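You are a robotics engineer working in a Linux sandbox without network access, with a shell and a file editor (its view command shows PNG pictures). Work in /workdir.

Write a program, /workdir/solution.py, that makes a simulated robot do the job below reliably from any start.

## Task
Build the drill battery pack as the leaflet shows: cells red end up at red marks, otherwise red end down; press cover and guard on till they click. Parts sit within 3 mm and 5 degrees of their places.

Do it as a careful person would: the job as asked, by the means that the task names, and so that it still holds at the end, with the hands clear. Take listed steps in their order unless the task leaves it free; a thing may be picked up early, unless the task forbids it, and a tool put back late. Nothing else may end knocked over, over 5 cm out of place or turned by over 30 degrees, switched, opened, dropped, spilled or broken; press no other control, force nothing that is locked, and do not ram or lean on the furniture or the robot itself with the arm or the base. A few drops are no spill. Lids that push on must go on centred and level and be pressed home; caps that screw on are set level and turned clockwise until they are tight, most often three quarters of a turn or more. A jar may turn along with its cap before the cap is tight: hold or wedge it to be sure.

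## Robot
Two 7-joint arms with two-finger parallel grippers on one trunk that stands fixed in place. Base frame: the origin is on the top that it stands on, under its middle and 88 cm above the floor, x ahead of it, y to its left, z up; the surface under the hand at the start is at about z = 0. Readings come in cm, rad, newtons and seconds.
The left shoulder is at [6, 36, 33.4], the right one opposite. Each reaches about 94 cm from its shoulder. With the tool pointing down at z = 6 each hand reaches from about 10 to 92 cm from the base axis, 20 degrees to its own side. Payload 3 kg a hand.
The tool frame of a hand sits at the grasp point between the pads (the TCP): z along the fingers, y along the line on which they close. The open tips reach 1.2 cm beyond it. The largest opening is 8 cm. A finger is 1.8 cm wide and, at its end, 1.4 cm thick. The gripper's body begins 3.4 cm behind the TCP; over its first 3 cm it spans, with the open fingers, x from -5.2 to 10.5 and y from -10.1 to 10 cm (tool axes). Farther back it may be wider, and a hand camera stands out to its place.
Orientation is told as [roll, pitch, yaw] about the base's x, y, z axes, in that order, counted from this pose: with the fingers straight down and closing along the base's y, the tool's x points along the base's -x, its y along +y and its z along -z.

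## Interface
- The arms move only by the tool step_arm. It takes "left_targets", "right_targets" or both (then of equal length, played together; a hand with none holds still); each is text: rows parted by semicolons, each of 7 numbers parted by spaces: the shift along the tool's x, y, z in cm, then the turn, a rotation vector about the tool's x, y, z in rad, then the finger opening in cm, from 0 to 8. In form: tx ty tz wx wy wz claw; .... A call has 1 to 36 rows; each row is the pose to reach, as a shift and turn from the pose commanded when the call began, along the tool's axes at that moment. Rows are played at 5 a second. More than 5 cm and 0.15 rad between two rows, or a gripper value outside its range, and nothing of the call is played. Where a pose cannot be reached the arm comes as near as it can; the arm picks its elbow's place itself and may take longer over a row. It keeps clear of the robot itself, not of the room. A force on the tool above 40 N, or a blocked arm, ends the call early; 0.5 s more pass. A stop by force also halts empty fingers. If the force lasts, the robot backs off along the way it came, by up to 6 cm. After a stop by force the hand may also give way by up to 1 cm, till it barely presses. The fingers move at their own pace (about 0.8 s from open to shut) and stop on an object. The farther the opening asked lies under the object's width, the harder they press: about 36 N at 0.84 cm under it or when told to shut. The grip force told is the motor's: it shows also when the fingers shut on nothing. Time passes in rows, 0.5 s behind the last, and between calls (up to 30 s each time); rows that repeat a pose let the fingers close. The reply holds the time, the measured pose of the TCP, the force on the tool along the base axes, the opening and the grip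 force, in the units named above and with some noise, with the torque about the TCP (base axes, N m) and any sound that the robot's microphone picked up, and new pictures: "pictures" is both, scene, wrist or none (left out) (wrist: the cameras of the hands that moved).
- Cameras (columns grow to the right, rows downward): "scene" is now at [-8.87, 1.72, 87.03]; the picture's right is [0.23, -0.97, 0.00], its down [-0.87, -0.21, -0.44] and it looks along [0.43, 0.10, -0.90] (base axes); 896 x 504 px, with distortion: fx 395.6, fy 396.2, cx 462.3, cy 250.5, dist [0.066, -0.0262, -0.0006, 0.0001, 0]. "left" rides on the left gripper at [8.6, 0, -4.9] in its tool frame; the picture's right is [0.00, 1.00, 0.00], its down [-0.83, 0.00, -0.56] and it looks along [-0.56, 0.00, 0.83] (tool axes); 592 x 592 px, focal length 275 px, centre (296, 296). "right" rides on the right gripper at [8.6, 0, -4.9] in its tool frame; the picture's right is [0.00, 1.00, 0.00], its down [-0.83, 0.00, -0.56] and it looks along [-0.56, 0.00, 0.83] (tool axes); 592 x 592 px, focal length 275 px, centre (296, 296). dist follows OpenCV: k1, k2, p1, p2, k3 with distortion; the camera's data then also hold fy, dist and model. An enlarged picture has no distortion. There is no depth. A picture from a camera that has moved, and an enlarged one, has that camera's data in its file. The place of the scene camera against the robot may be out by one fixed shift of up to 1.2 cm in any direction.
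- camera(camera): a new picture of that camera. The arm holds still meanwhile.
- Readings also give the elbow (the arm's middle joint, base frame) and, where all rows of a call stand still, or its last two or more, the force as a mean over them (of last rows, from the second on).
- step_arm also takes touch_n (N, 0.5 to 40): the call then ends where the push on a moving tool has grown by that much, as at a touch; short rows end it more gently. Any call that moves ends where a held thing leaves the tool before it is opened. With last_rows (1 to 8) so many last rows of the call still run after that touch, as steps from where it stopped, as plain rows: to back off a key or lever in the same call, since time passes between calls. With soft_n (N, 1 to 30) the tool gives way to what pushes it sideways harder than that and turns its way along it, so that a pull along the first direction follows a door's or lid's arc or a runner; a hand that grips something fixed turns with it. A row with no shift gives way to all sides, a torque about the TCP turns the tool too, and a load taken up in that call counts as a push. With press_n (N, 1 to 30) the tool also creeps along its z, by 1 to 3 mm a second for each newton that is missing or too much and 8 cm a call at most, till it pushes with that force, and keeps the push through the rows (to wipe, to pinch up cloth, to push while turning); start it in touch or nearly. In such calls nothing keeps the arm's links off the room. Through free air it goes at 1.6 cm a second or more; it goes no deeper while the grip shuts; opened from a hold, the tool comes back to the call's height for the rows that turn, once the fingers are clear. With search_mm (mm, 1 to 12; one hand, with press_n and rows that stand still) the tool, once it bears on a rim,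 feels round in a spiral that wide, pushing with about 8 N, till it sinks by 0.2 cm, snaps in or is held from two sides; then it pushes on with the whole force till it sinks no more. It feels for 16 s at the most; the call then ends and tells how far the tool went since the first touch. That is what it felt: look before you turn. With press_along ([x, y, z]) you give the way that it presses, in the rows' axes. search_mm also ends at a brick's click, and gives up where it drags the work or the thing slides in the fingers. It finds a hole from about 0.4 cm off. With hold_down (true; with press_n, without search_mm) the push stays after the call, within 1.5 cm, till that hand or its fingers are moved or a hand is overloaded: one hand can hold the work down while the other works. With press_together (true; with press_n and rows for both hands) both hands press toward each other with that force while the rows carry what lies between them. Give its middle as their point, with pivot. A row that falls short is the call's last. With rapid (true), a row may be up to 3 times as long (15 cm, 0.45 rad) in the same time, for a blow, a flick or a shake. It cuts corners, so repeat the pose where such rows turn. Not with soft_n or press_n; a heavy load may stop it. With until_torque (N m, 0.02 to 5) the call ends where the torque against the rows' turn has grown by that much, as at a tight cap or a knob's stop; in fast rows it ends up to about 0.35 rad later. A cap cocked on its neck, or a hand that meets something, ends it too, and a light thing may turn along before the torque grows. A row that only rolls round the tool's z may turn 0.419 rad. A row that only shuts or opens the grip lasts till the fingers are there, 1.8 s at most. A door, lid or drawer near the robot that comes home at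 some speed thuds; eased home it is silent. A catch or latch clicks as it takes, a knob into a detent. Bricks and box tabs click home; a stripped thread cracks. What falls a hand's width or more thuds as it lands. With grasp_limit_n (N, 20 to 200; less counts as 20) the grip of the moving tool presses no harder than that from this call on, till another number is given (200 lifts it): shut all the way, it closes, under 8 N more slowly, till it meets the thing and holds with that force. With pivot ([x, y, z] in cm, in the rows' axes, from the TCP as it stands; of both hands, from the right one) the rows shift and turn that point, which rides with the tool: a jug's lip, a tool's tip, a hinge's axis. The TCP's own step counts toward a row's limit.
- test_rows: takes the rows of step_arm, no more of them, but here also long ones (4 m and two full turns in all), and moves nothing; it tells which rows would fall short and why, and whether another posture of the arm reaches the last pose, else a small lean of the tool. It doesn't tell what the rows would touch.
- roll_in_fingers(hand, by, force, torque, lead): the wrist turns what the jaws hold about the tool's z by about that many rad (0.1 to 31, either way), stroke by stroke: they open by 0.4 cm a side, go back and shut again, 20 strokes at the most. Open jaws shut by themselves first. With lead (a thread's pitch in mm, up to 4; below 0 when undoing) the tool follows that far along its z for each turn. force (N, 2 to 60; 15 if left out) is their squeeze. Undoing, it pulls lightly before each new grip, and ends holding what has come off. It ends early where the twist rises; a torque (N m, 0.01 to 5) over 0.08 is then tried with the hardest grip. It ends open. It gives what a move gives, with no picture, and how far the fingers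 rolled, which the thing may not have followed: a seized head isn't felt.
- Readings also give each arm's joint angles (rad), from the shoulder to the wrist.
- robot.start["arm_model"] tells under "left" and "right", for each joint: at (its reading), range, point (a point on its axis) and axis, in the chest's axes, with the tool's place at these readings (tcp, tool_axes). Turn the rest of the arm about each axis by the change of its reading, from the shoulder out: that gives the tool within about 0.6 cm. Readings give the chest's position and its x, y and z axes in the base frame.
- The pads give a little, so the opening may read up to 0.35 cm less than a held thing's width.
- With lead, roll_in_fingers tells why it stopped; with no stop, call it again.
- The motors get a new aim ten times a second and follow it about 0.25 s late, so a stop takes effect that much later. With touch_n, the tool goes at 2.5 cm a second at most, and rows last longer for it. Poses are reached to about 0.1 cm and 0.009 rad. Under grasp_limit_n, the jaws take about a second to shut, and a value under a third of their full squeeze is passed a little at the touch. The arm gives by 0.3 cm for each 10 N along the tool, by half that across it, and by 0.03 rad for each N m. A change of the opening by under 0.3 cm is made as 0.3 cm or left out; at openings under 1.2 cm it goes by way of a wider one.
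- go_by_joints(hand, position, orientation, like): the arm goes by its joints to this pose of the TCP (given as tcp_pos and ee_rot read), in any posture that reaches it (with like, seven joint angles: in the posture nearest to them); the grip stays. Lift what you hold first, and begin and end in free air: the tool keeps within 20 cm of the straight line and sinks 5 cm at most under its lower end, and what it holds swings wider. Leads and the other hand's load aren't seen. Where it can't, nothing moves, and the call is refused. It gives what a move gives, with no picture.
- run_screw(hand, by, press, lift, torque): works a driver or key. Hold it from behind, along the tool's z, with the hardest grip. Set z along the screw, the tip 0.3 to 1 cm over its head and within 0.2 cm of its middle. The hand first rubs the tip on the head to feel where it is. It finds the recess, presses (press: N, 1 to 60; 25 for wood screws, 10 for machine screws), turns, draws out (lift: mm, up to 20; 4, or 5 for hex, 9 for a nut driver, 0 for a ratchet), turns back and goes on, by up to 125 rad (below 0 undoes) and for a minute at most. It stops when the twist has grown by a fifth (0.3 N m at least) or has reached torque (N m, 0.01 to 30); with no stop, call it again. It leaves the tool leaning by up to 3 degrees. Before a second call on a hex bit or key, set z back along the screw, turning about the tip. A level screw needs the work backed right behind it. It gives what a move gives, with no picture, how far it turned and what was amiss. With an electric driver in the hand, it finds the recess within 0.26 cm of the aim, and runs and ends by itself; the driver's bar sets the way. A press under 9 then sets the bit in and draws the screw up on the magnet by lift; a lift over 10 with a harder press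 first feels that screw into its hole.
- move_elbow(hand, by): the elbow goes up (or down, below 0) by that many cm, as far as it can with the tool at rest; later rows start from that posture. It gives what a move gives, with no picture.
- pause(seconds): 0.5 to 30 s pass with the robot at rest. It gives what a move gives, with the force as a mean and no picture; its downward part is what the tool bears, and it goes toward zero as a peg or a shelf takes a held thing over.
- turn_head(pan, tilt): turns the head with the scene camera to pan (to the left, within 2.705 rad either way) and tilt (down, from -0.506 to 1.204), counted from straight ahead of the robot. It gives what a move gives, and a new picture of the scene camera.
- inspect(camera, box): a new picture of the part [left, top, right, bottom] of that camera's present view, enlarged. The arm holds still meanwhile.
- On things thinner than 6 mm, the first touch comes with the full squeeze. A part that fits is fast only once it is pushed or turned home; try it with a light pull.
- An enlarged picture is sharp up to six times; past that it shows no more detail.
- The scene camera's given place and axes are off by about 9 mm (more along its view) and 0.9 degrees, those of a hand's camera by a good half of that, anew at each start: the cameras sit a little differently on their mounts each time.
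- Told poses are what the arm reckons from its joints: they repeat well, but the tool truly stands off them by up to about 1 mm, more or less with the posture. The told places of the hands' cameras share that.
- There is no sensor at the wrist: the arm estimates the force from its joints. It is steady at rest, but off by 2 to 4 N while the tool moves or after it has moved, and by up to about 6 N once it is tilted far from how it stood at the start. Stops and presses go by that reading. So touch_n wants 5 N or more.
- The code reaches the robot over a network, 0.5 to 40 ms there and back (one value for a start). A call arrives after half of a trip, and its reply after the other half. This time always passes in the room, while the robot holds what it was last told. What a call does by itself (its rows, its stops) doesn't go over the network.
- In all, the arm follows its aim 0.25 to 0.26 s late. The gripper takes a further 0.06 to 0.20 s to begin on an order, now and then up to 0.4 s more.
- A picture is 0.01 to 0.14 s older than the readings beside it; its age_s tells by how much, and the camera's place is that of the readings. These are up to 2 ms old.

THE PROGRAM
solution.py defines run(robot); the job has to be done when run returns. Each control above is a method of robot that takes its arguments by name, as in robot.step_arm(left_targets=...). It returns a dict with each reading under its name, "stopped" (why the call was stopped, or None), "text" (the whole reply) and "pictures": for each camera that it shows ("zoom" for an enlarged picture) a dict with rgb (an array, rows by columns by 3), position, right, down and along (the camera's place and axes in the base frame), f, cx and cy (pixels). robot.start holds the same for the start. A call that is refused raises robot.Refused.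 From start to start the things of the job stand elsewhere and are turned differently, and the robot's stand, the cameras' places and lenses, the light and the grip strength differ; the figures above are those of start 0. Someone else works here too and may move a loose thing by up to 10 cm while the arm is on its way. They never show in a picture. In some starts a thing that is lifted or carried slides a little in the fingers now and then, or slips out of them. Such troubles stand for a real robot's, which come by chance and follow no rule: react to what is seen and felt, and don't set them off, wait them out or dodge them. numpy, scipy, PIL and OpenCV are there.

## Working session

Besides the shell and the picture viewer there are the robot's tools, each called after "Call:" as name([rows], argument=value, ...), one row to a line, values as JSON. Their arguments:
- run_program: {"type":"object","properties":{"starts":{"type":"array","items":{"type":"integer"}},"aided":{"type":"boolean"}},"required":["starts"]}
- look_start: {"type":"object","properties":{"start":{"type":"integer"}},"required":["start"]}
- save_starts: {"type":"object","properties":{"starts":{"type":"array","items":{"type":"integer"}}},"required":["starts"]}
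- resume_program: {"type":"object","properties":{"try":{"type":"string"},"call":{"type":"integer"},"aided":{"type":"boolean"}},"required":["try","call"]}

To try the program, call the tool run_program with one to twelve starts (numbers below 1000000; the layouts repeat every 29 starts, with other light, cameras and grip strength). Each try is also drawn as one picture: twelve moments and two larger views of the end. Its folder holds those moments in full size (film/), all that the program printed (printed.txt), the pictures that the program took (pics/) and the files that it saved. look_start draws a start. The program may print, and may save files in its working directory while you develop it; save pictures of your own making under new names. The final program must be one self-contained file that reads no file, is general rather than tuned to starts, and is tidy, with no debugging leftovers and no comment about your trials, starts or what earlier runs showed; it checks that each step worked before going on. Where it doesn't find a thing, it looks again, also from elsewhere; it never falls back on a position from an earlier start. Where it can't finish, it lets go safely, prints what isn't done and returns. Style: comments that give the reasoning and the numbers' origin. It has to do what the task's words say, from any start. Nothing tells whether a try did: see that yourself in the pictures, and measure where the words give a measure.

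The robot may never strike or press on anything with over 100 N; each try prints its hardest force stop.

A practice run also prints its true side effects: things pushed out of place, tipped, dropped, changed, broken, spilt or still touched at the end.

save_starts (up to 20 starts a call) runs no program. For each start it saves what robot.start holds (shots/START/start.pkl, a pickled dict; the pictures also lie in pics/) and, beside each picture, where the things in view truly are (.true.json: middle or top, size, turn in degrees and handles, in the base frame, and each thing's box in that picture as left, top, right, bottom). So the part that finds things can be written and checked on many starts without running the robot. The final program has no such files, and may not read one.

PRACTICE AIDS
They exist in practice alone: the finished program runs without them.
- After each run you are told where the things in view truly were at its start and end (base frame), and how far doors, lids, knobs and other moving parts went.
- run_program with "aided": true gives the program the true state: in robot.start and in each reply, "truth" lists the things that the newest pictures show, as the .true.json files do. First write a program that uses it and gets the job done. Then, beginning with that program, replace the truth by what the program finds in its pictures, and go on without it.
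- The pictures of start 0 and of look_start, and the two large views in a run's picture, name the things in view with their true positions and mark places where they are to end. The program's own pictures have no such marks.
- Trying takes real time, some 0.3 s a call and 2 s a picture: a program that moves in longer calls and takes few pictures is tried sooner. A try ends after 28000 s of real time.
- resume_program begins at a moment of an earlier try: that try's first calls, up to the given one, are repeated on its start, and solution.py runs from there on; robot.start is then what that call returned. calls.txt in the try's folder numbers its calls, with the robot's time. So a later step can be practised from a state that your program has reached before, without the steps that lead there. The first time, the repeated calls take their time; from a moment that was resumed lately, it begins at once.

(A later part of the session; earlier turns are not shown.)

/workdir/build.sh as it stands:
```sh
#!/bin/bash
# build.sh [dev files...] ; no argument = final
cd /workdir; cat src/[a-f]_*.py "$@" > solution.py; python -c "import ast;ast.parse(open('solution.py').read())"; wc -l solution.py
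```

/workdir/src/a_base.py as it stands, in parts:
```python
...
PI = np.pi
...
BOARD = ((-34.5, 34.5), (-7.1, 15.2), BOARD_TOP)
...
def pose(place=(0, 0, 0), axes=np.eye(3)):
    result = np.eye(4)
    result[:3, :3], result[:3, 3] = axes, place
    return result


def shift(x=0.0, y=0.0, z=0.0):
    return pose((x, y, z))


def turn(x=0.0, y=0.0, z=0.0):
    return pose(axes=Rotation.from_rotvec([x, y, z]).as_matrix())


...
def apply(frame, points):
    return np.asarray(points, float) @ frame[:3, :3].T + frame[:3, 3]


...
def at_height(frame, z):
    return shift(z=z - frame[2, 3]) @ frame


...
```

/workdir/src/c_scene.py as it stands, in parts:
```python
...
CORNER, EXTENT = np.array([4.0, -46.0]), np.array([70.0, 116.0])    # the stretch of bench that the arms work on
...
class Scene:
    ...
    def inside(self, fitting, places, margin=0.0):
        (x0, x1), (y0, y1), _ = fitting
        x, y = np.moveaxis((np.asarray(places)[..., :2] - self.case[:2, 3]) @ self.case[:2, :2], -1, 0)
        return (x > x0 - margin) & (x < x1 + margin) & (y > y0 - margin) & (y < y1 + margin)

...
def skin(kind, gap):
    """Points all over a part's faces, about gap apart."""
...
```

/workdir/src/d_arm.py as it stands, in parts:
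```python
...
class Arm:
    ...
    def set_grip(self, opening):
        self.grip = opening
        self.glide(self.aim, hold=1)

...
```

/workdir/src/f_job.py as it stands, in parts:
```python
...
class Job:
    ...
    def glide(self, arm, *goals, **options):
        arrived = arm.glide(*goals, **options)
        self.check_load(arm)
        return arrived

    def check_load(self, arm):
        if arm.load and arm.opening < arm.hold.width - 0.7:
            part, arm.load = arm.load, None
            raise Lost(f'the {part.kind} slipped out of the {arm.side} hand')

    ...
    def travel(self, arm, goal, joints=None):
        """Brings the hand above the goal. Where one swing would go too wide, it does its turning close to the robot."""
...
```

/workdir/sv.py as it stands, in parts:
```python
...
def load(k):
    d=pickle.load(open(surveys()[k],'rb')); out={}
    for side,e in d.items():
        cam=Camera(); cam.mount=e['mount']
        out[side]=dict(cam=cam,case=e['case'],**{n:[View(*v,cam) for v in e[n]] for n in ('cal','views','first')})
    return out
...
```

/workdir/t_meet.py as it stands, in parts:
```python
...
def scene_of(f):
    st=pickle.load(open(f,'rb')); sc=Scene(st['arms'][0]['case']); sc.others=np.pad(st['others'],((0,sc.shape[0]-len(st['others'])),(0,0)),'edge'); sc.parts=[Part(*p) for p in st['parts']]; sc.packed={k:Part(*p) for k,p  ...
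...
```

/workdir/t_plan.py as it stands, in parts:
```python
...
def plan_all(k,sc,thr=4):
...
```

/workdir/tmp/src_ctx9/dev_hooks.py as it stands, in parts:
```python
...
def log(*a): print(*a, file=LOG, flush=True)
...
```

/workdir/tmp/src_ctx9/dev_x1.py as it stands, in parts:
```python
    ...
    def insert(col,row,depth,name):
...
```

```bash
cd /workdir && grep -v '^  #' runs/033_start177/log.txt | head -24 | cut -c1-330; cat > tmp/hm3.py <<'E'
import sys; sys.path.insert(0,'/workdir')
from t_plan import *
sc=scene_of(sys.argv[1]); x0,x1,y0,y1,g=map(float,sys.argv[2:7])
xs=np.arange(x0,x1+.01,g)
for y in np.arange(y0,y1+.01,g):
    i=((np.c_[xs,np.full(len(xs),y)]-CORNER)/sc.GRAIN+.5).astype(int)
    print('%4.1f'%y,' '.join('%4.1f'%v if v else '   .' for v in sc.others[i[:,0],i[:,1]]))
print('    ',' '.join('%4.1f'%v for v in xs))
E
python tmp/hm3.py runs/033_start177/state293.pkl 42 56 6 28 1; python tmp/hm3.py runs/033_start177/state080.pkl 42 56 6 28 1
```

```text
 cal left [27.802 12.973  3.3  ] -1.5711123708728152 [ 0.095 -0.314  0.29  -0.009  0.007  0.002]
 cal right [27.807 12.984  3.305] -1.56963407420817 [ 0.588  0.076 -0.657 -0.007  0.006  0.014]
 found True [('co', 37.9, -6.1, 1.0), ('pl', 22.8, -16.4, 1.0), ('gu', 44.3, 13.7, 0.96), ('ce', 32.3, 44.8, 1.0), ('ce', 38.5, 39.6, 1.0), ('ce', 38.5, 44.8, 1.0), ('ce', 36.4, 20.0, 1.0), ('ce', 32.3, 29.2, 1.0), ('ce', 38.5, 34.4, -1.0), ('ce', 32.3, 34.4, 1.0), ('ce', 32.3, 39.6, -1.0), ('ce', 38.5, 29.2, -1.0), ('ce', 32.3,
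 route 14.8 guard [44.3 13.7  0.6] [0.29 0.02 0.96] l c5.8 tilt0.45 yaw13 gap 8 -> l c1.8 tilt0.45 yaw0
  refit 1.00 [-0.038  0.016 -0.026] [-0.028 -0.006  0.003]
 TROUBLE there is no room to take the guard this way
 route 15.2 guard [44.3 13.7  0.6] [0.27 0.   0.96] r c5.7 tilt0.45 yaw13 gap 8 -> r c2.3 tilt0.45 yaw0
  refit 0.98 [-0.046  0.035  0.043] [-0.005 -0.     0.005]
 TROUBLE the right hand did not get hold of the guard
  cells [0.0, 0.02, 0.01, 0.05, 0.0, 0.03, 0.01, 0.02, 0.0, 0.0, 0.01, 0.01, 0.0, 0.01, 0.04, 0.01, 0.03, 0.01, 0.01, 0.01] 0
 found True [('co', 37.9, -6.1, 1.0), ('pl', 22.8, -16.4, 1.0), ('gu', 45.0, 16.2, 1.0), ('ce', 32.2, 44.8, 1.0), ('ce', 32.3, 29.2, 1.0), ('ce', 38.5, 39.6, 1.0), ('ce', 32.3, 34.4, 1.0), ('ce', 38.5, 29.2, -1.0), ('ce', 38.5, 34.4, -1.0), ('ce', 36.4, 20.0, 1.0), ('ce', 38.5, 44.8, 1.0), ('ce', 32.3, 24.0, -1.0), ('ce', 32.2, 
 found True [('co', 37.9, -6.1, 1.0), ('pl', 22.8, -16.4, 1.0), ('gu', 45.0, 16.2, 1.0), ('ce', 32.3, 44.8, 1.0), ('ce', 38.5, 39.6, 1.0), ('ce', 38.5, 44.8, 1.0), ('ce', 32.3, 29.2, 1.0), ('ce', 32.3, 34.4, 1.0), ('ce', 38.5, 29.2, -1.0), ('ce', 36.4, 20.0, 1.0), ('ce', 38.5, 34.4, -1.0), ('ce', 32.3, 39.6, -1.0), ('ce', 32.3, 
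STEP (-2, 1) after call 80 cpu 45
 route 0.5 cell [32.3 24.   3.1] [ 0. -0. -1.] r c0.1 tilt0.00 yaw30 gap 1.4 -> r c0.4 tilt0.00 yaw0
  refit 0.71 [-0.026  0.081  0.006] [ 0.001 -0.    -0.001]
  held 0.94 (2) [ 0.111  0.012 -0.115] [ 0.003 -0.01  -0.   ]
  lowered 0.10 [ 0.036  0.01  -0.1   -0.003 -0.003 -0.004]
STEP (-1, 1) after call 96 cpu 46
 route 0.3 cell [36.4 20.   3.1] [0. 0. 1.] r c0.1 tilt0.00 yaw-0 gap 1.4 -> r c0.2 tilt0.00 yaw90
  refit 0.92 [-0.061  0.042  0.007] [ 0.002 -0.     0.004]
  held 0.87 (2) [ 0.061  0.01  -0.071] [ 0.    -0.005 -0.   ]
  lowered 0.10 [ 0.053  0.026 -0.095 -0.004 -0.     0.002]
STEP (0, 1) after call 110 cpu 46
 route 0.3 cell [38.5 29.2  3.1] [ 0. -0. -1.] r c0.1 tilt0.00 yaw-106 gap 1.4 -> r c0.2 tilt0.00 yaw-90
 6.0    .    .    .    .    .    .    . 17.0 16.0 16.0 18.0 18.0 17.0 16.0 15.0
 7.0    .    .    .    .    .    .    . 17.0 17.0 17.0 18.0 18.0 17.0 16.0 15.0
 8.0    .    .    .    .    .    .    . 18.0 18.0 18.0 18.0 18.0 17.0 16.0 15.0
 9.0    .    .    .    .    .    .  8.0 18.0 18.0 18.0 18.0 18.0 17.0 16.0 15.0
10.0    .    .    .    .    .    .  9.8 33.0 18.0 33.0 33.0 18.0 17.0 16.0 15.0
11.0    .    .    .    .    .    .  8.2 33.0 33.0 33.0 33.0 18.0 17.0 16.0 15.0
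12.0    .    .    .    .    .    .    . 33.0 33.0 33.0 33.0 18.0 17.0 16.0 15.0
13.0    .    .    .    .    .    .    . 33.0 33.0 33.0 33.0 18.0 17.0 16.0 15.0
14.0    .    .    .    .    .  7.0  6.8 33.0 33.0 33.0 33.0 18.0 17.0 18.0 15.0
15.0    .    .    .    .    .  7.8  8.5 33.0 33.0 33.0 33.0 33.0 33.0 18.0 16.0
16.0    .    .    .    .  6.8  7.5  8.0 18.0 18.0 33.0 33.0 33.0 33.0 17.0 16.0
17.0    .    .    .    .    .    .    . 17.0 17.0 17.0 18.0 18.0 17.0 16.0 15.0
18.0    .    .    .    .    .    .    . 16.0 16.0 16.0 16.0 17.0 33.0 16.0 15.0
19.0    .    .    .    .    .    .    . 15.0 15.0 15.0 15.0 15.0 33.0 16.0 15.0
20.0    .    .    .    .    .    .    . 13.0 13.0 13.0 13.0 33.0 33.0 33.0 14.0
21.0    .    .    .    .    .    .    . 11.0 12.0 12.0 12.0 33.0 33.0 33.0 13.0
22.0    .    .    .    .    .    .    .    .    .    .    . 33.0 33.0    .    .
23.0    .    .    .    .    .    .    .    .    .    .    .    .    .    .    .
24.0    .    .    .    .    .    .    .    .    .    .    .    .    .    .    .
25.0    .    .    .    .    .    .    .    .    .    .    .    .    .    .    .
26.0    .    .    .    .    .    .    .    .    .    .    .    .    .    .    .
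27.0    .    .    .    .    .    .    .    .    .    .    .    .    .    .    .
28.0    .    .    .    .    .    .    .    .    .    .    .    .    .    .    .
     42.0 43.0 44.0 45.0 46.0 47.0 48.0 49.0 50.0 51.0 52.0 53.0 54.0 55.0 56.0
 6.0    .    .    .    .    .    .    . 17.0 16.0 16.0 18.0 18.0 17.0 16.0 15.0
 7.0    .    .    .    .    .    .    . 17.0 17.0 17.0 18.0 18.0 17.0 16.0 15.0
 8.0    .    .    .    .    .    .    . 18.0 18.0 18.0 18.0 18.0 17.0 16.0 15.0
 9.0    .    .    .    .    .    .  8.0 18.0 18.0 18.0 18.0 18.0 17.0 16.0 15.0
10.0    .    .    .    .    .    .  9.8 33.0 18.0 33.0 33.0 18.0 17.0 16.0 15.0
11.0    .    .    .    .    .    .  8.2 33.0 33.0 33.0 33.0 18.0 17.0 16.0 15.0
12.0    .    .    .    .    .    .    . 33.0 33.0 33.0 33.0 18.0 17.0 16.0 15.0
13.0    .    .    .    .    .    .    . 33.0 33.0 33.0 33.0 18.0 17.0 16.0 15.0
14.0    .    .    .    .    .  7.0 11.0 33.0 33.0 33.0 33.0 18.0 17.0 18.0 15.0
15.0    .    .    .    .    .  7.8  8.5 33.0 33.0 33.0 33.0 33.0 33.0 18.0 16.0
16.0    .    .    .    .  6.8  7.5  8.0 33.0 33.0 33.0 33.0 33.0 33.0 17.0 16.0
17.0    .    .    .    .    .  6.5  6.2 17.0 17.0 17.0 18.0 18.0 17.0 16.0 15.0
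18.0    .    .    .    .    .    .    . 16.0 16.0 16.0 16.0 17.0 33.0 16.0 15.0
19.0    .    .    .    .    .    .    . 15.0 15.0 15.0 15.0 15.0 33.0 16.0 15.0
20.0    .    .    .    .    .    .    . 13.0 13.0 13.0 13.0 33.0 33.0 33.0 14.0
21.0    .    .    .    .    .    .    . 11.0 12.0 12.0 12.0 33.0 33.0 33.0 13.0
22.0    .    .    .    .    .    .    .    .    .    .    . 33.0 33.0    .    .
23.0    .    .    .    .    .    .    .    .    .    .    .    .    .    .    .
24.0    .    .    .    .    .    .    .    .    .    .    .    .    .    .    .
25.0    .    .    .    .    .    .    .    .    .    .    .    .    .    .    .
26.0    .    .    .    .    .    .    .    .    .    .    .    .    .    .    .
27.0    .    .    .    .    .    .    .    .    .    .    .    .    .    .    .
28.0    .    .    .    .    .    .    .    .    .    .    .    .    .    .    .
     42.0 43.0 44.0 45.0 46.0 47.0 48.0 49.0 50.0 51.0 52.0 53.0 54.0 55.0 56.0
```

```bash
cd /workdir && (python t_plan.py runs/033_start177/state080.pkl 32 119 49 > tmp/p1.txt & python t_plan.py 136 42 51 52 > tmp/p2.txt; wait); cat tmp/p1.txt tmp/p2.txt
```

```text
3 20s
   15.7 guard (45,16) R c8.8 tilt0.45 yaw1 -> R c1.7 tilt0.45 yaw-90 SIDE [-2.2  0.9  0. ] [13s]
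     aside at [ 30.7 -25.    0. ] z [0. 0. 1.]
   -- 0s
   4.8 cell (32,45) L c1.4 tilt0.45 yaw-44 -> L c2.6 tilt0.45 yaw-90 [0s]
   -- 1s
3 22s
   13.3 guard (44,14 lying) L c5.8 tilt0.45 yaw14 gap2.6 -> L c1.3 tilt0.45 yaw-90 SIDE [-2.2  0.9  0. ] [12s]
     aside at [ 30.7 -25.    0. ] z [0. 0. 1.]
   -- 0s
   4.7 cell (32,45) L c1.3 tilt0.45 yaw-14 -> L c2.6 tilt0.45 yaw-90 [1s]
   -- 1s
3 23s
   10.9 guard (44,14 lying) L c3.7 tilt0.35 yaw20 gap2.6 -> L c0.2 tilt0.35 yaw-90 SIDE [-2.2  0.9  0. ] [14s]
     aside at [ 29.1 -26.4   0. ] z [-0. -0.  1.]
   -- 0s
   4.4 cell (32,45) R c1.6 tilt0.45 yaw-90 -> R c2.0 tilt0.45 yaw90 [1s]
   -- 1s
20 28s
   15.1 guard (44,15 lying) R c4.9 tilt0.45 yaw-22 gap2.6 -> R c2.0 tilt0.45 yaw-90 SIDE [-2.5 -2.5  0. ] [11s]
     aside at [ 29.3 -25.    0. ] z [ 0. -0.  1.]
   -- 0s
   12.4 cell (46,41 lying) L c4.2 tilt0.08 yaw158 gap2.6 -> R c0.7 tilt0.00 yaw-90 meet 10 0.7 [6s]
   -- 1s
20 39s
   12.0 guard (44,15 lying) R c2.2 tilt0.35 yaw-22 gap2.6 -> R c1.1 tilt0.35 yaw0 SIDE [-2.5 -2.5  0. ] [10s]
     aside at [38.  12.5  0.9] z [ 0. -0.  1.]
   -- 0s
   4.0 cell (32,45) L c0.6 tilt0.45 yaw-0 -> L c2.6 tilt0.45 yaw0 [2s]
   10.1 cell (46,41 lying) L c2.7 tilt0.08 yaw158 gap2.6 -> R c0.7 tilt0.00 yaw-90 meet 5 0.7 [4s]
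     aside at [46.7 35.   0. ] z [0. 0. 1.]
   -- 0s
13 55s
   -- 0s
   7.5 cell (37,51 lying) L c1.7 tilt0.36 yaw89 -> R c0.0 tilt0.00 yaw-45 meet 7 0.7 [11s]
     aside at [36.5 17.   3. ] z [0. 0. 1.]
   13.9 cell (30,51 lying) L c5.8 tilt0.45 yaw111 gap2.6 -> R c1.0 tilt0.00 yaw-90 meet 10 0.8 SIDE [-0.8 -0.8  0. ] [4s]
   -- 10s
   13.1 guard (43,17) R c5.8 tilt0.45 yaw-42 gap2.6 -> R c0.4 tilt0.45 yaw90 [19s]
     aside at [36.5 -4.   0.9] z [-0.  0.  1.]
22 25s
   -- 0s
   9.0 guard (43,9) R c1.9 tilt0.65 yaw150 -> R c1.6 tilt0.65 yaw-180 [22s]
     aside at [46.9 35.   0. ] z [-0.  0.  1.]
   -- 0s
23 23s
   -- 0s
   6.9 cell (44,21) L c2.0 tilt0.45 yaw105 -> R c1.6 tilt0.00 yaw-90 meet 16 1.7 [0s]
   5.3 cell (30,49) L c1.1 tilt0.65 yaw-15 -> L c2.5 tilt0.65 yaw-90 [0s]
   7.5 guard (41,14) L c2.6 tilt0.45 yaw-148 gap8.0 -> L c0.1 tilt0.45 yaw-90 [19s]
     aside at [ 29.2 -17.5   0.9] z [-0. -0.  1.]
   -- 0s
```

```bash
cd /workdir && cat > tmp/gf.py <<'E'
import sys; sys.path.insert(0,'/workdir')
from t_plan import *
cases=[((35,-3),(PI,0,0),.3),((46,30),(PI,0,0),1.0),((19,22),(PI,0,0),2),((38,-30),(PI,0,0),.7),((35,-3),(PI/2,0,0),.3),((46,30),(0,PI/2,0),1.0),((19,22),(-PI/2,0,0),2),((38,-30),(0,-PI/2,0),.7)]
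for (x,y),rest,yaw in cases[int(sys.argv[1])::2]:
    sc=scene_of('runs/033_start177/state293.pkl'); g=sc.parts[0]
    r=turn(*rest); g.frame=shift(x,y,.9*sc.inside(BOARD,(x,y))-apply(r,skin('guard',.8))[:,2].min())@turn(z=yaw)@r
    print((x,y),np.round(rest,1)); plan_all(177,sc,0)
E
(python tmp/gf.py 0 > tmp/p1.txt & python tmp/gf.py 1 > tmp/p2.txt; wait); cat tmp/p1.txt tmp/p2.txt
```

```text
(35, -3) [3.1 0.  0. ]
3 2s
   6.2 guard (35,-3) R c0.7 tilt0.00 yaw107 -> L c0.0 tilt0.00 yaw0 meet 6 1.5 [1s]
     aside at [26.3 -8.5  0.9] z [0. 0. 1.]
   1.3 guard (26,-9) R c0.4 tilt0.00 yaw0 -> R c0.9 tilt0.00 yaw-90 [1s]
(19, 22) [3.1 0.  0. ]
3 15s
   FAIL guard no hand can take the guard
(35, -3) [1.6 0.  0. ]
3 1s
   8.1 guard (35,-3 lying) L c0.2 tilt0.25 yaw107 -> L c0.1 tilt0.72 yaw-90 [0s]
     aside at [32.1 -8.5  1.7] z [-0.    0.56  0.83]
   1.2 guard (32,-9) R c0.3 tilt0.00 yaw-180 -> R c0.9 tilt0.00 yaw-90 [0s]
(19, 22) [-1.6  0.   0. ]
3 27s
   FAIL guard no hand can take the guard
(46, 30) [3.1 0.  0. ]
3 2s
   6.4 guard (46,30) L c0.6 tilt0.25 yaw-33 -> R c0.0 tilt0.00 yaw0 meet 10 1.4 [1s]
     aside at [36.6 -5.5  0.9] z [0. 0. 1.]
   1.0 guard (37,-6) R c0.1 tilt0.00 yaw0 -> R c0.9 tilt0.00 yaw-90 [0s]
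(38, -30) [3.1 0.  0. ]
3 2s
   11.3 guard (38,-30) L c1.2 tilt0.45 yaw-50 -> R c0.0 tilt0.00 yaw0 meet 8 1.5 [2s]
     aside at [36.6 -5.5  0.9] z [0. 0. 1.]
   1.0 guard (37,-6) R c0.1 tilt0.00 yaw0 -> R c0.9 tilt0.00 yaw-90 [0s]
(46, 30) [0.  1.6 0. ]
3 2s
   9.6 guard (46,30 lying) L c0.6 tilt0.25 yaw-123 -> L c0.1 tilt0.72 yaw0 [1s]
     aside at [26.3 -8.5  1.9] z [-0.56 -0.    0.83]
   1.3 guard (26,-9) R c0.4 tilt0.00 yaw0 -> R c0.9 tilt0.00 yaw-90 [1s]
(38, -30) [ 0.  -1.6  0. ]
3 7s
   24.1 guard (38,-30 lying) L c8.8 tilt0.35 yaw23 gap8.0 -> L c0.1 tilt0.62 yaw0 [6s]
     aside at [26.3 -8.5  1.9] z [-0.56 -0.    0.83]
   1.3 guard (26,-9) R c0.4 tilt0.00 yaw0 -> R c0.9 tilt0.00 yaw-90 [1s]
```

```bash
cd /workdir && grep -B3 'TROUBLE.*slipped' runs/0[123]*/log.txt | cut -c1-230 | grep -v test_rows | sed 's/runs\///; s/log.txt//' | cut -c1-190 | tail -60
```

```text
016_start17/-  #117 171.2 step r [28.26 34.02  4.69] o3.65 F [1.2, -1.1, 2.0] q [ 0.6  1.3  1.1  1.3 -1.2  1.2  0.1] {'touch_n': 8} 
016_start17/-  #118 172.5 step r [28.27 34.02  4.71] o2.15 F [1.9, -0.8, 2.4] q [ 0.6  1.3  1.1  1.3 -1.2  1.2  0.1]  
016_start17/-  #119 173.9 step r [28.27 34.   18.96] o0.00 F [2.1, 0.7, -0.8] q [ 0.5  1.2  1.3  1.3 -1.1  1.4  0.1]  stopped in row 4 (right hand): the held thing left the tool; the command
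016_start17/: TROUBLE the cell slipped out of the right hand
--
026_start118/-  #88 137.2 step r [32.23 34.31  4.43] o3.57 F [2.3, -1.1, 1.2] q [ 1.   1.   0.3  1.2 -0.3  0.9 -0.2] {'touch_n': 8} 
026_start118/-  #89 138.6 step r [32.23 34.31  4.44] o2.17 F [2.4, -1.0, 1.4] q [ 1.   1.   0.3  1.2 -0.3  0.9 -0.2]  
026_start118/-  #90 139.9 step r [32.24 34.34 16.04] o0.00 F [0.4, 0.0, 0.4] q [ 1.   0.9  0.3  1.3 -0.3  1.1 -0.2]  stopped in row 3 (right hand): the held thing left the tool; the commande
026_start118/: TROUBLE the cell slipped out of the right hand
--
026_start119/-  #287 535.6 step r [44.91 14.89  2.6 ] o4.38 F [-0.7, -1.7, -0.1] q [ 1.3  0.8 -0.3  1.9 -0.5  0.5  1.9]  
026_start119/- ASIDE
026_start119/-  #288 536.8 step r [44.89 14.87 13.28] o0.00 F [-0.3, -0.4, -1.4] q [ 1.3  0.5 -0.3  1.9 -0.5  0.7  1.8]  stopped in row 3 (right hand): the held thing left the tool; the comm
026_start119/: TROUBLE the guard slipped out of the right hand
--
029_start148/-  #129 224.0 step r [32.25 39.56  4.63] o3.59 F [-0.1, -0.2, 1.0] q [ 0.9  1.1  0.4  1.2 -0.4  0.7 -3.4] {'touch_n': 8} 
029_start148/-  #130 225.1 step r [32.26 39.57  4.65] o2.15 F [0.2, 0.2, 1.3] q [ 0.9  1.1  0.4  1.2 -0.4  0.7 -3.4]  
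029_start148/-  #131 226.6 step r [32.27 39.56 16.05] o0.00 F [-0.1, 0.4, 0.3] q [ 0.9  0.9  0.5  1.2 -0.4  0.8 -3.4]  heard: thud | stopped in row 3 (right hand): the held thing left the to
029_start148/: TROUBLE the cell slipped out of the right hand
--
029_start165/-  #72 115.9 step r [38.43 29.25  4.44] o3.56 F [-0.8, -0.4, 0.4] q [ 1.1  0.9  0.   1.4 -0.   0.8 -0.5] {'touch_n': 8} 
029_start165/-  #73 117.2 step r [38.43 29.26  4.46] o2.18 F [-0.6, -0.5, 0.5] q [ 1.1  0.9  0.   1.4 -0.   0.8 -0.5]  
029_start165/-  #74 118.5 step r [38.41 29.23 16.08] o0.00 F [-1.3, 0.7, 0.7] q [ 1.1  0.7  0.1  1.4 -0.   1.  -0.5]  stopped in row 3 (right hand): the held thing left the tool; the command
029_start165/: TROUBLE the cell slipped out of the right hand
--
029_start165/-  #270 501.6 step l [ 23.93 -11.14   3.32] o3.56 F [-1.3, -2.8, -0.7] q [1.1 0.5 0.1 2.2 0.2 0.7 0.4] {'touch_n': 8} 
029_start165/-  #271 502.8 step l [ 23.93 -11.14   3.31] o2.16 F [-1.1, -2.6, -0.7] q [1.1 0.5 0.1 2.2 0.2 0.7 0.4]  
029_start165/-  #272 504.2 step l [ 23.97 -11.08  15.93] o0.00 F [-0.4, -2.7, -1.2] q [1.1 0.2 0.1 2.2 0.1 0.9 0.5]  stopped in row 4 (left hand): the held thing left the tool; the commanded
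029_start165/: TROUBLE the plate slipped out of the left hand
--
029_start171/-  #127 210.8 step r [32.3  39.55  4.59] o3.56 F [-1.6, -0.7, 0.8] q [ 1.2  1.2 -0.   1.   0.3  0.9  1.8] {'touch_n': 8} 
029_start171/-  #128 212.3 step r [32.29 39.54  4.6 ] o2.16 F [-1.5, -1.1, 0.8] q [ 1.2  1.2 -0.   1.   0.3  0.9  1.8]  
029_start171/-  #129 213.7 step r [32.32 39.56 15.84] o0.00 F [-1.1, -0.4, 0.1] q [ 1.2  1.  -0.   1.   0.3  1.   1.9]  stopped in row 3 (right hand): the held thing left the tool; the comma
029_start171/: TROUBLE the cell slipped out of the right hand
--
033_start174/-  #218 374.5 step l [31.93 49.73  2.06] o4.79 F [-0.6, -0.7, 2.1] q [-1.7 -1.2  2.1  2.8  1.6  0.8  0.8] {'touch_n': 8} 
033_start174/-  #219 375.8 step l [31.92 49.72  2.06] o2.13 F [-0.7, -0.7, 2.1] q [-1.7 -1.2  2.1  2.8  1.6  0.8  0.8]  
033_start174/-  #221 377.4 step l [31.85 49.72 13.9 ] o0.00 F [2.9, -0.2, -2.0] q [-1.4 -1.2  1.6  2.9  1.2  1.   0.8]  stopped in row 4 (left hand): the held thing left the tool; the comman
033_start174/: TROUBLE the cell slipped out of the left hand
--
033_start182/-  #91 167.5 step r [37.4  13.24  4.45] o2.18 F [2.1, 1.0, 0.3] q [ 1.   0.6  0.   2.1 -0.   0.5  1.6]  
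033_start182/-  #93 169.2 step r [37.38 13.23 16.  ] o2.18 F [1.9, 0.3, -1.1] q [ 1.   0.3  0.   2.1 -0.   0.7  1.6]  
033_start182/-  #94 172.9 go_b r [34.51 12.25 15.66] o0.00 F [1.1, 0.4, -0.4] q [ 0.8  0.3  0.3  2.2 -0.1  0.7 -0.3]  heard: thud | stopped (right hand): the held thing left the tool; the co
033_start182/: TROUBLE the cell slipped out of the right hand
--
033_start188/-  #74 116.2 step r [38.53 29.3   4.42] o3.57 F [0.4, 1.5, 1.2] q [ 1.1  0.9 -0.   1.4  0.   0.8 -0.5] {'touch_n': 8} 
033_start188/-  #75 117.5 step r [38.53 29.3   4.43] o2.19 F [0.6, 1.6, 1.6] q [ 1.1  0.9 -0.   1.4  0.   0.8 -0.5]  
033_start188/-  #77 118.8 step r [38.45 29.24 15.78] o0.00 F [1.0, 2.1, 1.1] q [ 1.1  0.7  0.   1.4  0.   1.  -0.5]  stopped in row 4 (right hand): the held thing left the tool; the commande
033_start188/: TROUBLE the cell slipped out of the right hand
--
033_start200/- ASIDE
033_start200/-  #258 459.6 step r [27.04 24.49 16.03] o3.37 F [0.5, 0.0, -0.6] q [ 0.8  0.5  0.5  1.9  0.   0.7 -1.4]  
033_start200/-  #259 461.0 go_b r [28.15 22.64 16.12] o0.00 F [-0.2, -0.3, -1.2] q [ 0.7  0.5  0.5  1.9  0.   0.8 -1.6]  stopped (right hand): the held thing left the tool; the commanded pos
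033_start200/: TROUBLE the guard slipped out of the right hand
--
034_start7/-  #104 163.6 step r [32.28 24.37  4.41] o3.60 F [-0.2, -0.5, 1.3] q [ 1.1  0.7  0.   1.8 -0.   0.6  0.9] {'touch_n': 8} 
034_start7/-  #105 164.9 step r [32.28 24.36  4.41] o2.18 F [-0.2, -0.6, 1.5] q [ 1.1  0.7  0.   1.8 -0.   0.6  0.9]  
034_start7/-  #106 166.0 step r [32.29 24.32 13.27] o0.00 F [0.0, 0.4, 0.0] q [ 1.1  0.6  0.   1.8 -0.   0.8  0.9]  stopped in row 3 (right hand): the held thing left the tool; the commanded
034_start7/: TROUBLE the cell slipped out of the right hand
```

```bash
cd /workdir && cat > src/dev_inject.py <<'E'


# ======== dev: rehearse the recovery by letting go of parts on purpose
DROPS = {}
_draw = Job.draw_out
def draw_out(s, arm):
    _draw(s, arm)
    if not DROPS:
        rng = DROPS['rng'] = np.random.default_rng(int(s.robot.start['pictures']['left']['rgb'].sum()))
        DROPS.update(cell=[int(k) for k in rng.choice(10, 2, replace=False)], guard=[0], plate=[0] * (rng.random() < .3), cover=[0] * (rng.random() < .3), n={})
    kind, rng = arm.load.kind, DROPS['rng']
    n = DROPS['n'][kind] = DROPS['n'].get(kind, -1) + 1
    if n in DROPS[kind]:
        top = at_height(arm.aim, rng.uniform(10, 16))
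        s.glide(arm, top, pace=4)
        if kind == 'cell' and rng.random() < .35:
            s.travel(arm, pose(s.scene.case[:3, 3] + (rng.uniform(-2, 2), rng.uniform(-6, 6), 12), arm.aim[:3, :3]))
        log(' DROP', kind, arm.tool[:3, 3])
        arm.grip = arm.hold.width + 1.0
        arm.glide(shift(z=2) @ arm.aim @ turn(*rng.normal(size=3) * .05))
        arm.set_grip(0); s.check_load(arm)
Job.draw_out = draw_out
E
./build.sh src/dev_hooks.py src/dev_inject.py
```

```text
2042 solution.py
```

Call:
run_program(starts=[0,4,5,6,11,12])

```text
start 0: the program ran to its end; ended at 855 s after 435 calls; force stops 0; side effects: none; picture: runs/035_start0/film.png
truly, at the start (base frame, cm): pack cell middle [31.5, 50.6, 1.1], turned 177.0 degrees; pack cell middle [32.3, 39.6, 3.1], turned 90.0 degrees; pack cell middle [32.3, 34.4, 3.1], turned -90.0 degrees; pack cell middle [32.3, 29.2, 3.1], turned -90.0 degrees; pack cell middle [32.3, 24.0, 3.1], turned 90.0 degrees; pack cell middle [38.5, 44.8, 3.1], turned -90.0 degrees; pack cell middle [47.0, 39.3, 1.1], turned 91.0 degrees; pack cell middle [38.5, 34.4, 3.1], turned 90.0 degrees; pack cell middle [38.5, 29.2, 3.1], turned 90.0 degrees; pack cell middle [42.7, 17.4, 3.1], turned 23.0 degrees; link plate middle [18.1, -5.4, 3.0], turned -19.0 degrees; pack cover middle [39.8, -9.2, 4.5], turned -94.0 degrees; contact guard middle [41.7, 4.6, 1.7], turned 141.0 degrees; tire inflator air chuck middle [54.0, 2.0, 14.3], turned -90.0 degrees; tire inflator plug middle [69.7, 15.0, 20.0], turned -90.0 degrees; tire inflator middle [53.8, 10.0, 8.2], turned -90.0 degrees
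truly, at the end (base frame, cm): link plate middle [27.8, 13.1, 7.8], turned -90.0 degrees; pack cover middle [27.9, 13.0, 5.7], turned -90.0 degrees; contact guard middle [27.9, 10.4, 10.1], turned 90.0 degrees; arbor press lever middle [59.9, -37.3, 35.0], turned to -0.0 degrees (shut 0.0, open 110.0); hydraulic press ram middle [57.0, 72.0, 26.8], slid to 0.0 (shut 0.0, open 7.0); bench vise moving jaw middle [34.0, -73.4, 8.7], slid to 0.0 (shut -4.0, open 5.9)
truly, parts that move: tire inflator start button slides from 0 (shut) to 4 (open) mm: -0 at the start, -0 to -0 on the way, -0 at the end; hydraulic press ram slides from 0 (shut) to 70 (open) mm: 0 at the start, 0 to 0 on the way, 0 at the end; tire inflator pressure dial turns from 0 (shut) to 120 (open) degrees: 0 at the start, 0 to 0 on the way, 0 at the end; arbor press lever turns from 0 (shut) to 110 (open) degrees: -0 at the start, -0 to -0 on the way, -0 at the end; bench vise moving jaw slides from -40 (shut) to 59 (open) mm: 0 at the start, 0 to 0 on the way, 0 at the end
Trouble: the cell slipped out of the right hand.
Trouble: the cell slipped out of the left hand.
Trouble: the guard slipped out of the right hand.
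The pack is built.

start 4: the program ran to its end; ended at 651 s after 721 calls; force stops 0; side effects: wj bp cell4 on the floor; picture: runs/035_start4/film.png
truly, at the start (base frame, cm): pack cell middle [32.3, 44.8, 3.1], turned -90.0 degrees; pack cell middle [32.3, 39.6, 3.1], turned 90.0 degrees; pack cell middle [28.8, 34.6, 3.1], turned -135.0 degrees; pack cell middle [29.0, 28.0, 3.1], turned 154.0 degrees; pack cell middle [32.3, 24.0, 3.1], turned 90.0 degrees; pack cell middle [44.3, 37.3, 2.2], turned 171.0 degrees; pack cell middle [38.5, 39.6, 3.1], turned -90.0 degrees; pack cell middle [38.5, 34.4, 3.1], turned 90.0 degrees; pack cell middle [38.5, 29.2, 3.1], turned 90.0 degrees; pack cell middle [37.0, 12.9, 3.1], turned -93.0 degrees; link plate middle [22.1, -10.9, 3.2], turned 17.0 degrees; pack cover middle [37.4, -9.2, 4.5], turned -90.0 degrees; contact guard middle [35.4, 18.3, 1.7], turned 53.0 degrees; tire inflator air chuck middle [54.0, 2.0, 14.3], turned -90.0 degrees; tire inflator plug middle [69.7, 15.0, 20.0], turned -90.0 degrees; hydraulic press ram middle [57.0, 72.0, 26.8], slid to 0.0 (shut 0.0, open 7.0)
truly, at the end (base frame, cm): pack cell middle [25.7, 13.0, 3.5], turned -152.0 degrees; pack cell middle [25.7, 10.4, 3.5], turned 106.0 degrees; pack cell middle [30.0, 18.3, 3.5], turned 48.0 degrees; pack cell middle [30.0, 10.4, 3.5], turned 87.0 degrees; pack cell middle [25.8, 18.4, 3.5], turned 32.0 degrees; pack cell middle [29.9, 7.7, 3.5], turned 1.0 degrees; pack cell middle [29.9, 13.0, 3.5], turned 113.0 degrees; pack cell middle [30.0, 15.6, 3.5], turned 179.0 degrees; link plate middle [22.1, -10.9, 3.2], turned 17.0 degrees; pack cover middle [37.4, -9.2, 4.5], turned -90.0 degrees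; contact guard middle [35.4, 18.3, 1.7], turned 53.0 degrees; battery case middle [27.8, 13.0, 3.8], turned -90.0 degrees; battery job board middle [31.8, 13.0, 0.8], turned -90.0 degrees; tire inflator middle [53.8, 10.0, 8.2], turned -90.0 degrees; tire inflator air chuck middle [54.0, 2.0, 14.3], turned -90.0 degrees; locks drawer middle [12.9, 15.0, -20.9], slid to 0.0 (shut 0.0, open 35.2)
truly, parts that move: hydraulic press ram slides from 0 (shut) to 70 (open) mm: 0 at the start, 0 to 0 on the way, 0 at the end; arbor press lever turns from 0 (shut) to 110 (open) degrees: -0 at the start, -0 to -0 on the way, -0 at the end; tire inflator pressure dial turns from 0 (shut) to 120 (open) degrees: 0 at the start, 0 to 0 on the way, 0 at the end; tire inflator start button slides from 0 (shut) to 4 (open) mm: -0 at the start, -0 to -0 on the way, -0 at the end; locks drawer slides from 0 (shut) to 352 (open) mm: 0 at the start, 0 to 0 on the way, 0 at the end
Trouble: the cell slipped out of the right hand.
Trouble: the right hand was stopped on its way.
Trouble: the cell slipped out of the right hand.
Trouble: there is no room to take the cell this way.
Trouble: the left hand did not get clear of the cell.
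Trouble: the left hand has no clear way.
Trouble: the left hand has no clear way.
Trouble: the left hand has no clear way.
Trouble: the left hand has no clear way.
Trouble: the left hand has no clear way.
Trouble: the left hand has no clear way.
Trouble: the left hand has no clear way.
Not done: 2 of the cells, the plate, the cover, the guard.

start 5: the program ran to its end; ended at 724 s after 397 calls; force stops 1, the hardest at 40 N; side effects: none; picture: runs/035_start5/film.png
truly, at the start (base frame, cm): pack cell middle [28.2, 44.2, 3.1], turned 72.0 degrees; pack cell middle [32.3, 39.6, 3.1], turned 90.0 degrees; pack cell middle [32.3, 34.4, 3.1], turned -90.0 degrees; pack cell middle [32.3, 29.2, 3.1], turned -90.0 degrees; pack cell middle [32.3, 24.0, 3.1], turned 90.0 degrees; pack cell middle [38.5, 44.8, 3.1], turned -90.0 degrees; pack cell middle [42.6, 40.1, 3.1], turned -98.0 degrees; pack cell middle [38.5, 34.4, 3.1], turned 90.0 degrees; pack cell middle [38.5, 29.2, 3.1], turned 90.0 degrees; pack cell middle [41.0, 16.9, 3.1], turned -155.0 degrees; link plate middle [22.6, -11.1, 3.2], turned -169.0 degrees; pack cover middle [37.4, -9.2, 4.5], turned -90.0 degrees; contact guard middle [44.6, 44.6, 1.2], turned -77.0 degrees; tire inflator air chuck middle [54.0, 2.0, 14.3], turned -90.0 degrees; tire inflator plug middle [69.7, 15.0, 20.0], turned -90.0 degrees; tire inflator middle [53.8, 10.0, 8.2], turned -90.0 degrees
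truly, at the end (base frame, cm): link plate middle [27.8, 13.0, 7.8], turned -90.0 degrees; pack cover middle [27.8, 13.1, 5.7], turned -90.0 degrees; contact guard middle [27.8, 10.5, 10.1], turned 90.0 degrees; arbor press lever middle [59.9, -37.3, 35.0], turned to -0.0 degrees (shut 0.0, open 110.0); hydraulic press ram middle [57.0, 72.0, 26.8], slid to 0.0 (shut 0.0, open 7.0); bench vise moving jaw middle [34.0, -73.4, 8.7], slid to 0.0 (shut -4.0, open 5.9); battery pack leaflet middle [19.8, 74.7, 13.3], turned -56.0 degrees
truly, parts that move: tire inflator start button slides from 0 (shut) to 4 (open) mm: -0 at the start, -0 to -0 on the way, -0 at the end; tire inflator pressure dial turns from 0 (shut) to 120 (open) degrees: 0 at the start, 0 to 0 on the way, 0 at the end; arbor press lever turns from 0 (shut) to 110 (open) degrees: -0 at the start, -0 to -0 on the way, -0 at the end; hydraulic press ram slides from 0 (shut) to 70 (open) mm: 0 at the start, 0 to 0 on the way, 0 at the end; bench vise moving jaw slides from -40 (shut) to 59 (open) mm: 0 at the start, 0 to 0 on the way, 0 at the end; spanners drawer slides from 0 (shut) to 352 (open) mm: 0 at the start, 0 to 0 on the way, 0 at the end; arbor press ram slides from 0 (shut) to 60 (open) mm: -0 at the start, -0 to -0 on the way, -0 at the end
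Trouble: the cell slipped out of the right hand.
Trouble: the cell slipped out of the left hand.
Trouble: the guard slipped out of the left hand.
Trouble: the left hand was stopped on its way.
The pack is built.

start 6: the program ran to its end; ended at 1241 s after 523 calls; force stops 0; side effects: none; picture: runs/035_start6/film.png
truly, at the start (base frame, cm): pack cell middle [29.2, 46.1, 3.1], turned 121.0 degrees; pack cell middle [32.3, 39.6, 3.1], turned 90.0 degrees; pack cell middle [32.3, 34.4, 3.1], turned -90.0 degrees; pack cell middle [32.3, 29.2, 3.1], turned -90.0 degrees; pack cell middle [32.3, 24.0, 3.1], turned 90.0 degrees; pack cell middle [42.2, 46.5, 3.1], turned -89.0 degrees; pack cell middle [38.5, 39.6, 3.1], turned -90.0 degrees; pack cell middle [38.5, 34.4, 3.1], turned 90.0 degrees; pack cell middle [38.5, 29.2, 3.1], turned 90.0 degrees; pack cell middle [37.9, 17.4, 3.1], turned 5.0 degrees; link plate middle [19.9, -6.7, 3.1], turned 87.0 degrees; pack cover middle [40.3, -11.3, 4.5], turned 88.0 degrees; contact guard middle [42.9, 20.7, 1.7], turned 87.0 degrees; tire inflator air chuck middle [54.0, 2.0, 14.3], turned -90.0 degrees; tire inflator plug middle [69.7, 15.0, 20.0], turned -90.0 degrees; hydraulic press ram middle [57.0, 72.0, 26.8], slid to 0.0 (shut 0.0, open 7.0)
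truly, at the end (base frame, cm): pack cell middle [25.8, 13.0, 3.5], turned 56.0 degrees; pack cell middle [30.0, 7.7, 3.5], turned -85.0 degrees; pack cell middle [25.7, 10.3, 3.5], turned -121.0 degrees; pack cell middle [30.0, 10.3, 3.5], turned -71.0 degrees; pack cell middle [30.0, 18.3, 3.5], turned 69.0 degrees; pack cell middle [25.8, 15.6, 3.5], turned 47.0 degrees; pack cell middle [25.8, 18.3, 3.5], turned 22.0 degrees; pack cell middle [6.8, 24.9, 1.1], turned -39.0 degrees; pack cell middle [30.0, 13.0, 3.5], turned 100.0 degrees; pack cell middle [29.9, 15.6, 3.5], turned -63.0 degrees; link plate middle [19.9, -6.7, 3.0], turned 87.0 degrees; pack cover middle [40.3, -11.3, 4.5], turned 88.0 degrees; contact guard middle [42.9, 20.7, 1.7], turned 87.0 degrees; arbor press lever middle [59.9, -37.3, 35.0], turned to -0.0 degrees (shut 0.0, open 110.0); hydraulic press ram middle [57.0, 72.0, 26.8], slid to 0.0 (shut 0.0, open 7.0); bench vise moving jaw middle [34.0, -73.4, 8.7], slid to 0.0 (shut -4.0, open 5.9)
truly, parts that move: hydraulic press ram slides from 0 (shut) to 70 (open) mm: 0 at the start, 0 to 0 on the way, 0 at the end; tire inflator pressure dial turns from 0 (shut) to 120 (open) degrees: 0 at the start, 0 to 0 on the way, 0 at the end; tire inflator start button slides from 0 (shut) to 4 (open) mm: -0 at the start, -0 to -0 on the way, -0 at the end; arbor press lever turns from 0 (shut) to 110 (open) degrees: -0 at the start, -0 to -0 on the way, -0 at the end; measuring drawer slides from 0 (shut) to 352 (open) mm: 0 at the start, 0 to 0 on the way, 0 at the end; bench vise moving jaw slides from -40 (shut) to 59 (open) mm: 0 at the start, 0 to 0 on the way, 0 at the end
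Trouble: the cell slipped out of the right hand.
Trouble: the cell slipped out of the right hand.
Trouble: the cell slipped out of the left hand.
Trouble: no hand can take the cell.
Trouble: no hand can take the cell.
Trouble: no hand can take the cell.
Trouble: no hand can take the cell.
Trouble: no hand can take the cell.
Trouble: no hand can take the cell.
Trouble: no hand can take the cell.
Trouble: no hand can take the cell.
Trouble: no hand can take the cell.
Trouble: no hand can take the cell.
Trouble: no hand can take the cell.
Not done: 1 of the cells, the plate, the cover, the guard.

start 11: the program ran to its end; ended at 1035 s after 541 calls; force stops 0; side effects: none; picture: runs/035_start11/film.png
truly, at the start (base frame, cm): pack cell middle [34.5, 46.8, 1.1], turned -3.0 degrees; pack cell middle [32.3, 34.6, 3.1], turned 90.0 degrees; pack cell middle [28.6, 30.5, 3.1], turned -122.0 degrees; pack cell middle [32.3, 24.2, 3.1], turned -90.0 degrees; pack cell middle [32.3, 19.0, 3.1], turned 90.0 degrees; pack cell middle [38.5, 39.8, 3.1], turned -90.0 degrees; pack cell middle [38.5, 34.6, 3.1], turned -90.0 degrees; pack cell middle [38.5, 29.4, 3.1], turned 90.0 degrees; pack cell middle [38.5, 24.2, 3.1], turned 90.0 degrees; pack cell middle [36.1, 11.6, 3.1], turned -56.0 degrees; link plate middle [23.8, -11.6, 3.2], turned -107.0 degrees; pack cover middle [37.3, -13.3, 4.5], turned 98.0 degrees; contact guard middle [35.8, 0.7, 1.7], turned -9.0 degrees; hydraulic press ram middle [57.0, 67.0, 26.8], slid to 0.0 (shut 0.0, open 7.0); tire inflator air chuck middle [54.0, -3.0, 14.3], turned -90.0 degrees; tire inflator plug middle [69.7, 10.0, 20.0], turned -90.0 degrees
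truly, at the end (base frame, cm): pack cell middle [25.7, 5.4, 3.5], turned -120.0 degrees; pack cell middle [25.7, 10.6, 3.5], turned 171.0 degrees; pack cell middle [27.7, 9.3, 5.5], turned -121.0 degrees; pack cell middle [29.9, 5.3, 3.5], turned -64.0 degrees; pack cell middle [29.9, 13.3, 3.5], turned 72.0 degrees; pack cell middle [25.7, 7.9, 3.5], turned -140.0 degrees; pack cell middle [25.7, 13.3, 3.5], turned -164.0 degrees; pack cell middle [29.9, 2.7, 3.5], turned 92.0 degrees; pack cell middle [29.8, 8.0, 3.5], turned 102.0 degrees; pack cell middle [29.9, 10.6, 3.5], turned -137.0 degrees; link plate middle [23.8, -11.6, 3.2], turned -107.0 degrees; pack cover middle [37.3, -13.3, 4.5], turned 98.0 degrees; contact guard middle [35.8, 0.7, 1.7], turned -9.0 degrees; arbor press lever middle [59.9, -42.3, 35.0], turned to -0.0 degrees (shut 0.0, open 110.0); hydraulic press ram middle [57.0, 67.0, 26.8], slid to 0.0 (shut 0.0, open 7.0); battery pack leaflet middle [22.1, 73.2, 13.3], turned -66.0 degrees
truly, parts that move: hydraulic press ram slides from 0 (shut) to 70 (open) mm: 0 at the start, 0 to 0 on the way, 0 at the end; tire inflator pressure dial turns from 0 (shut) to 120 (open) degrees: 0 at the start, 0 to 0 on the way, 0 at the end; tire inflator start button slides from 0 (shut) to 4 (open) mm: -0 at the start, -0 to -0 on the way, -0 at the end; arbor press lever turns from 0 (shut) to 110 (open) degrees: -0 at the start, -0 to -0 on the way, -0 at the end; arbor press ram slides from 0 (shut) to 60 (open) mm: -0 at the start, -0 to -0 on the way, -0 at the end
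Trouble: the right hand was stopped on its way.
Trouble: the cell slipped out of the right hand.
Trouble: the cell slipped out of the left hand.
Trouble: there is no cell to be seen.
Trouble: there is no cell to be seen.
Trouble: there is no cell to be seen.
Trouble: there is no cell to be seen.
Trouble: there is no cell to be seen.
Trouble: there is no cell to be seen.
Trouble: there is no cell to be seen.
Trouble: there is no cell to be seen.
Not done: 1 of the cells, the plate, the cover, the guard.

start 12: the program ran to its end; ended at 875 s after 474 calls; force stops 0; side effects: none; picture: runs/035_start12/film.png
truly, at the start (base frame, cm): pack cell middle [32.3, 44.8, 3.1], turned -90.0 degrees; pack cell middle [32.3, 39.6, 3.1], turned 90.0 degrees; pack cell middle [28.7, 34.5, 3.1], turned -150.0 degrees; pack cell middle [32.3, 29.2, 3.1], turned -90.0 degrees; pack cell middle [32.3, 24.0, 3.1], turned 90.0 degrees; pack cell middle [46.3, 41.4, 1.1], turned -90.0 degrees; pack cell middle [38.5, 39.6, 3.1], turned -90.0 degrees; pack cell middle [38.5, 34.4, 3.1], turned 90.0 degrees; pack cell middle [38.5, 29.2, 3.1], turned 90.0 degrees; pack cell middle [41.9, 16.5, 3.1], turned -66.0 degrees; link plate middle [19.6, -7.4, 3.2], turned -25.0 degrees; pack cover middle [37.4, -9.2, 4.5], turned -90.0 degrees; contact guard middle [36.3, 18.7, 1.7], turned -110.0 degrees; tire inflator air chuck middle [54.0, 2.0, 14.3], turned -90.0 degrees; tire inflator plug middle [69.7, 15.0, 20.0], turned -90.0 degrees; tire inflator middle [53.8, 10.0, 8.2], turned -90.0 degrees
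truly, at the end (base frame, cm): link plate middle [27.8, 13.1, 7.8], turned -90.0 degrees; pack cover middle [27.9, 13.0, 5.7], turned -90.0 degrees; contact guard middle [27.9, 10.4, 10.1], turned -90.0 degrees; arbor press lever middle [59.9, -37.3, 35.0], turned to -0.0 degrees (shut 0.0, open 110.0); hydraulic press ram middle [57.0, 72.0, 26.8], slid to 0.0 (shut 0.0, open 7.0); bench vise moving jaw middle [34.0, -73.4, 8.7], slid to 0.0 (shut -4.0, open 5.9)
truly, parts that move: tire inflator start button slides from 0 (shut) to 4 (open) mm: -0 at the start, -0 to -0 on the way, -0 at the end; tire inflator pressure dial turns from 0 (shut) to 120 (open) degrees: 0 at the start, 0 to 0 on the way, 0 at the end; arbor press lever turns from 0 (shut) to 110 (open) degrees: -0 at the start, -0 to -0 on the way, -0 at the end; hydraulic press ram slides from 0 (shut) to 70 (open) mm: 0 at the start, 0 to 0 on the way, 0 at the end; bench vise moving jaw slides from -40 (shut) to 59 (open) mm: 0 at the start, 0 to 0 on the way, 0 at the end; arbor press ram slides from 0 (shut) to 60 (open) mm: -0 at the start, -0 to -0 on the way, -0 at the end
Trouble: the cell slipped out of the right hand.
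Trouble: the right hand was stopped on its way.
Trouble: the cell slipped out of the right hand.
Trouble: the cell slipped out of the left hand.
Trouble: the guard slipped out of the left hand.
Trouble: the cover slipped out of the right hand.
Trouble: the guard slipped out of the left hand.
The pack is built.
```

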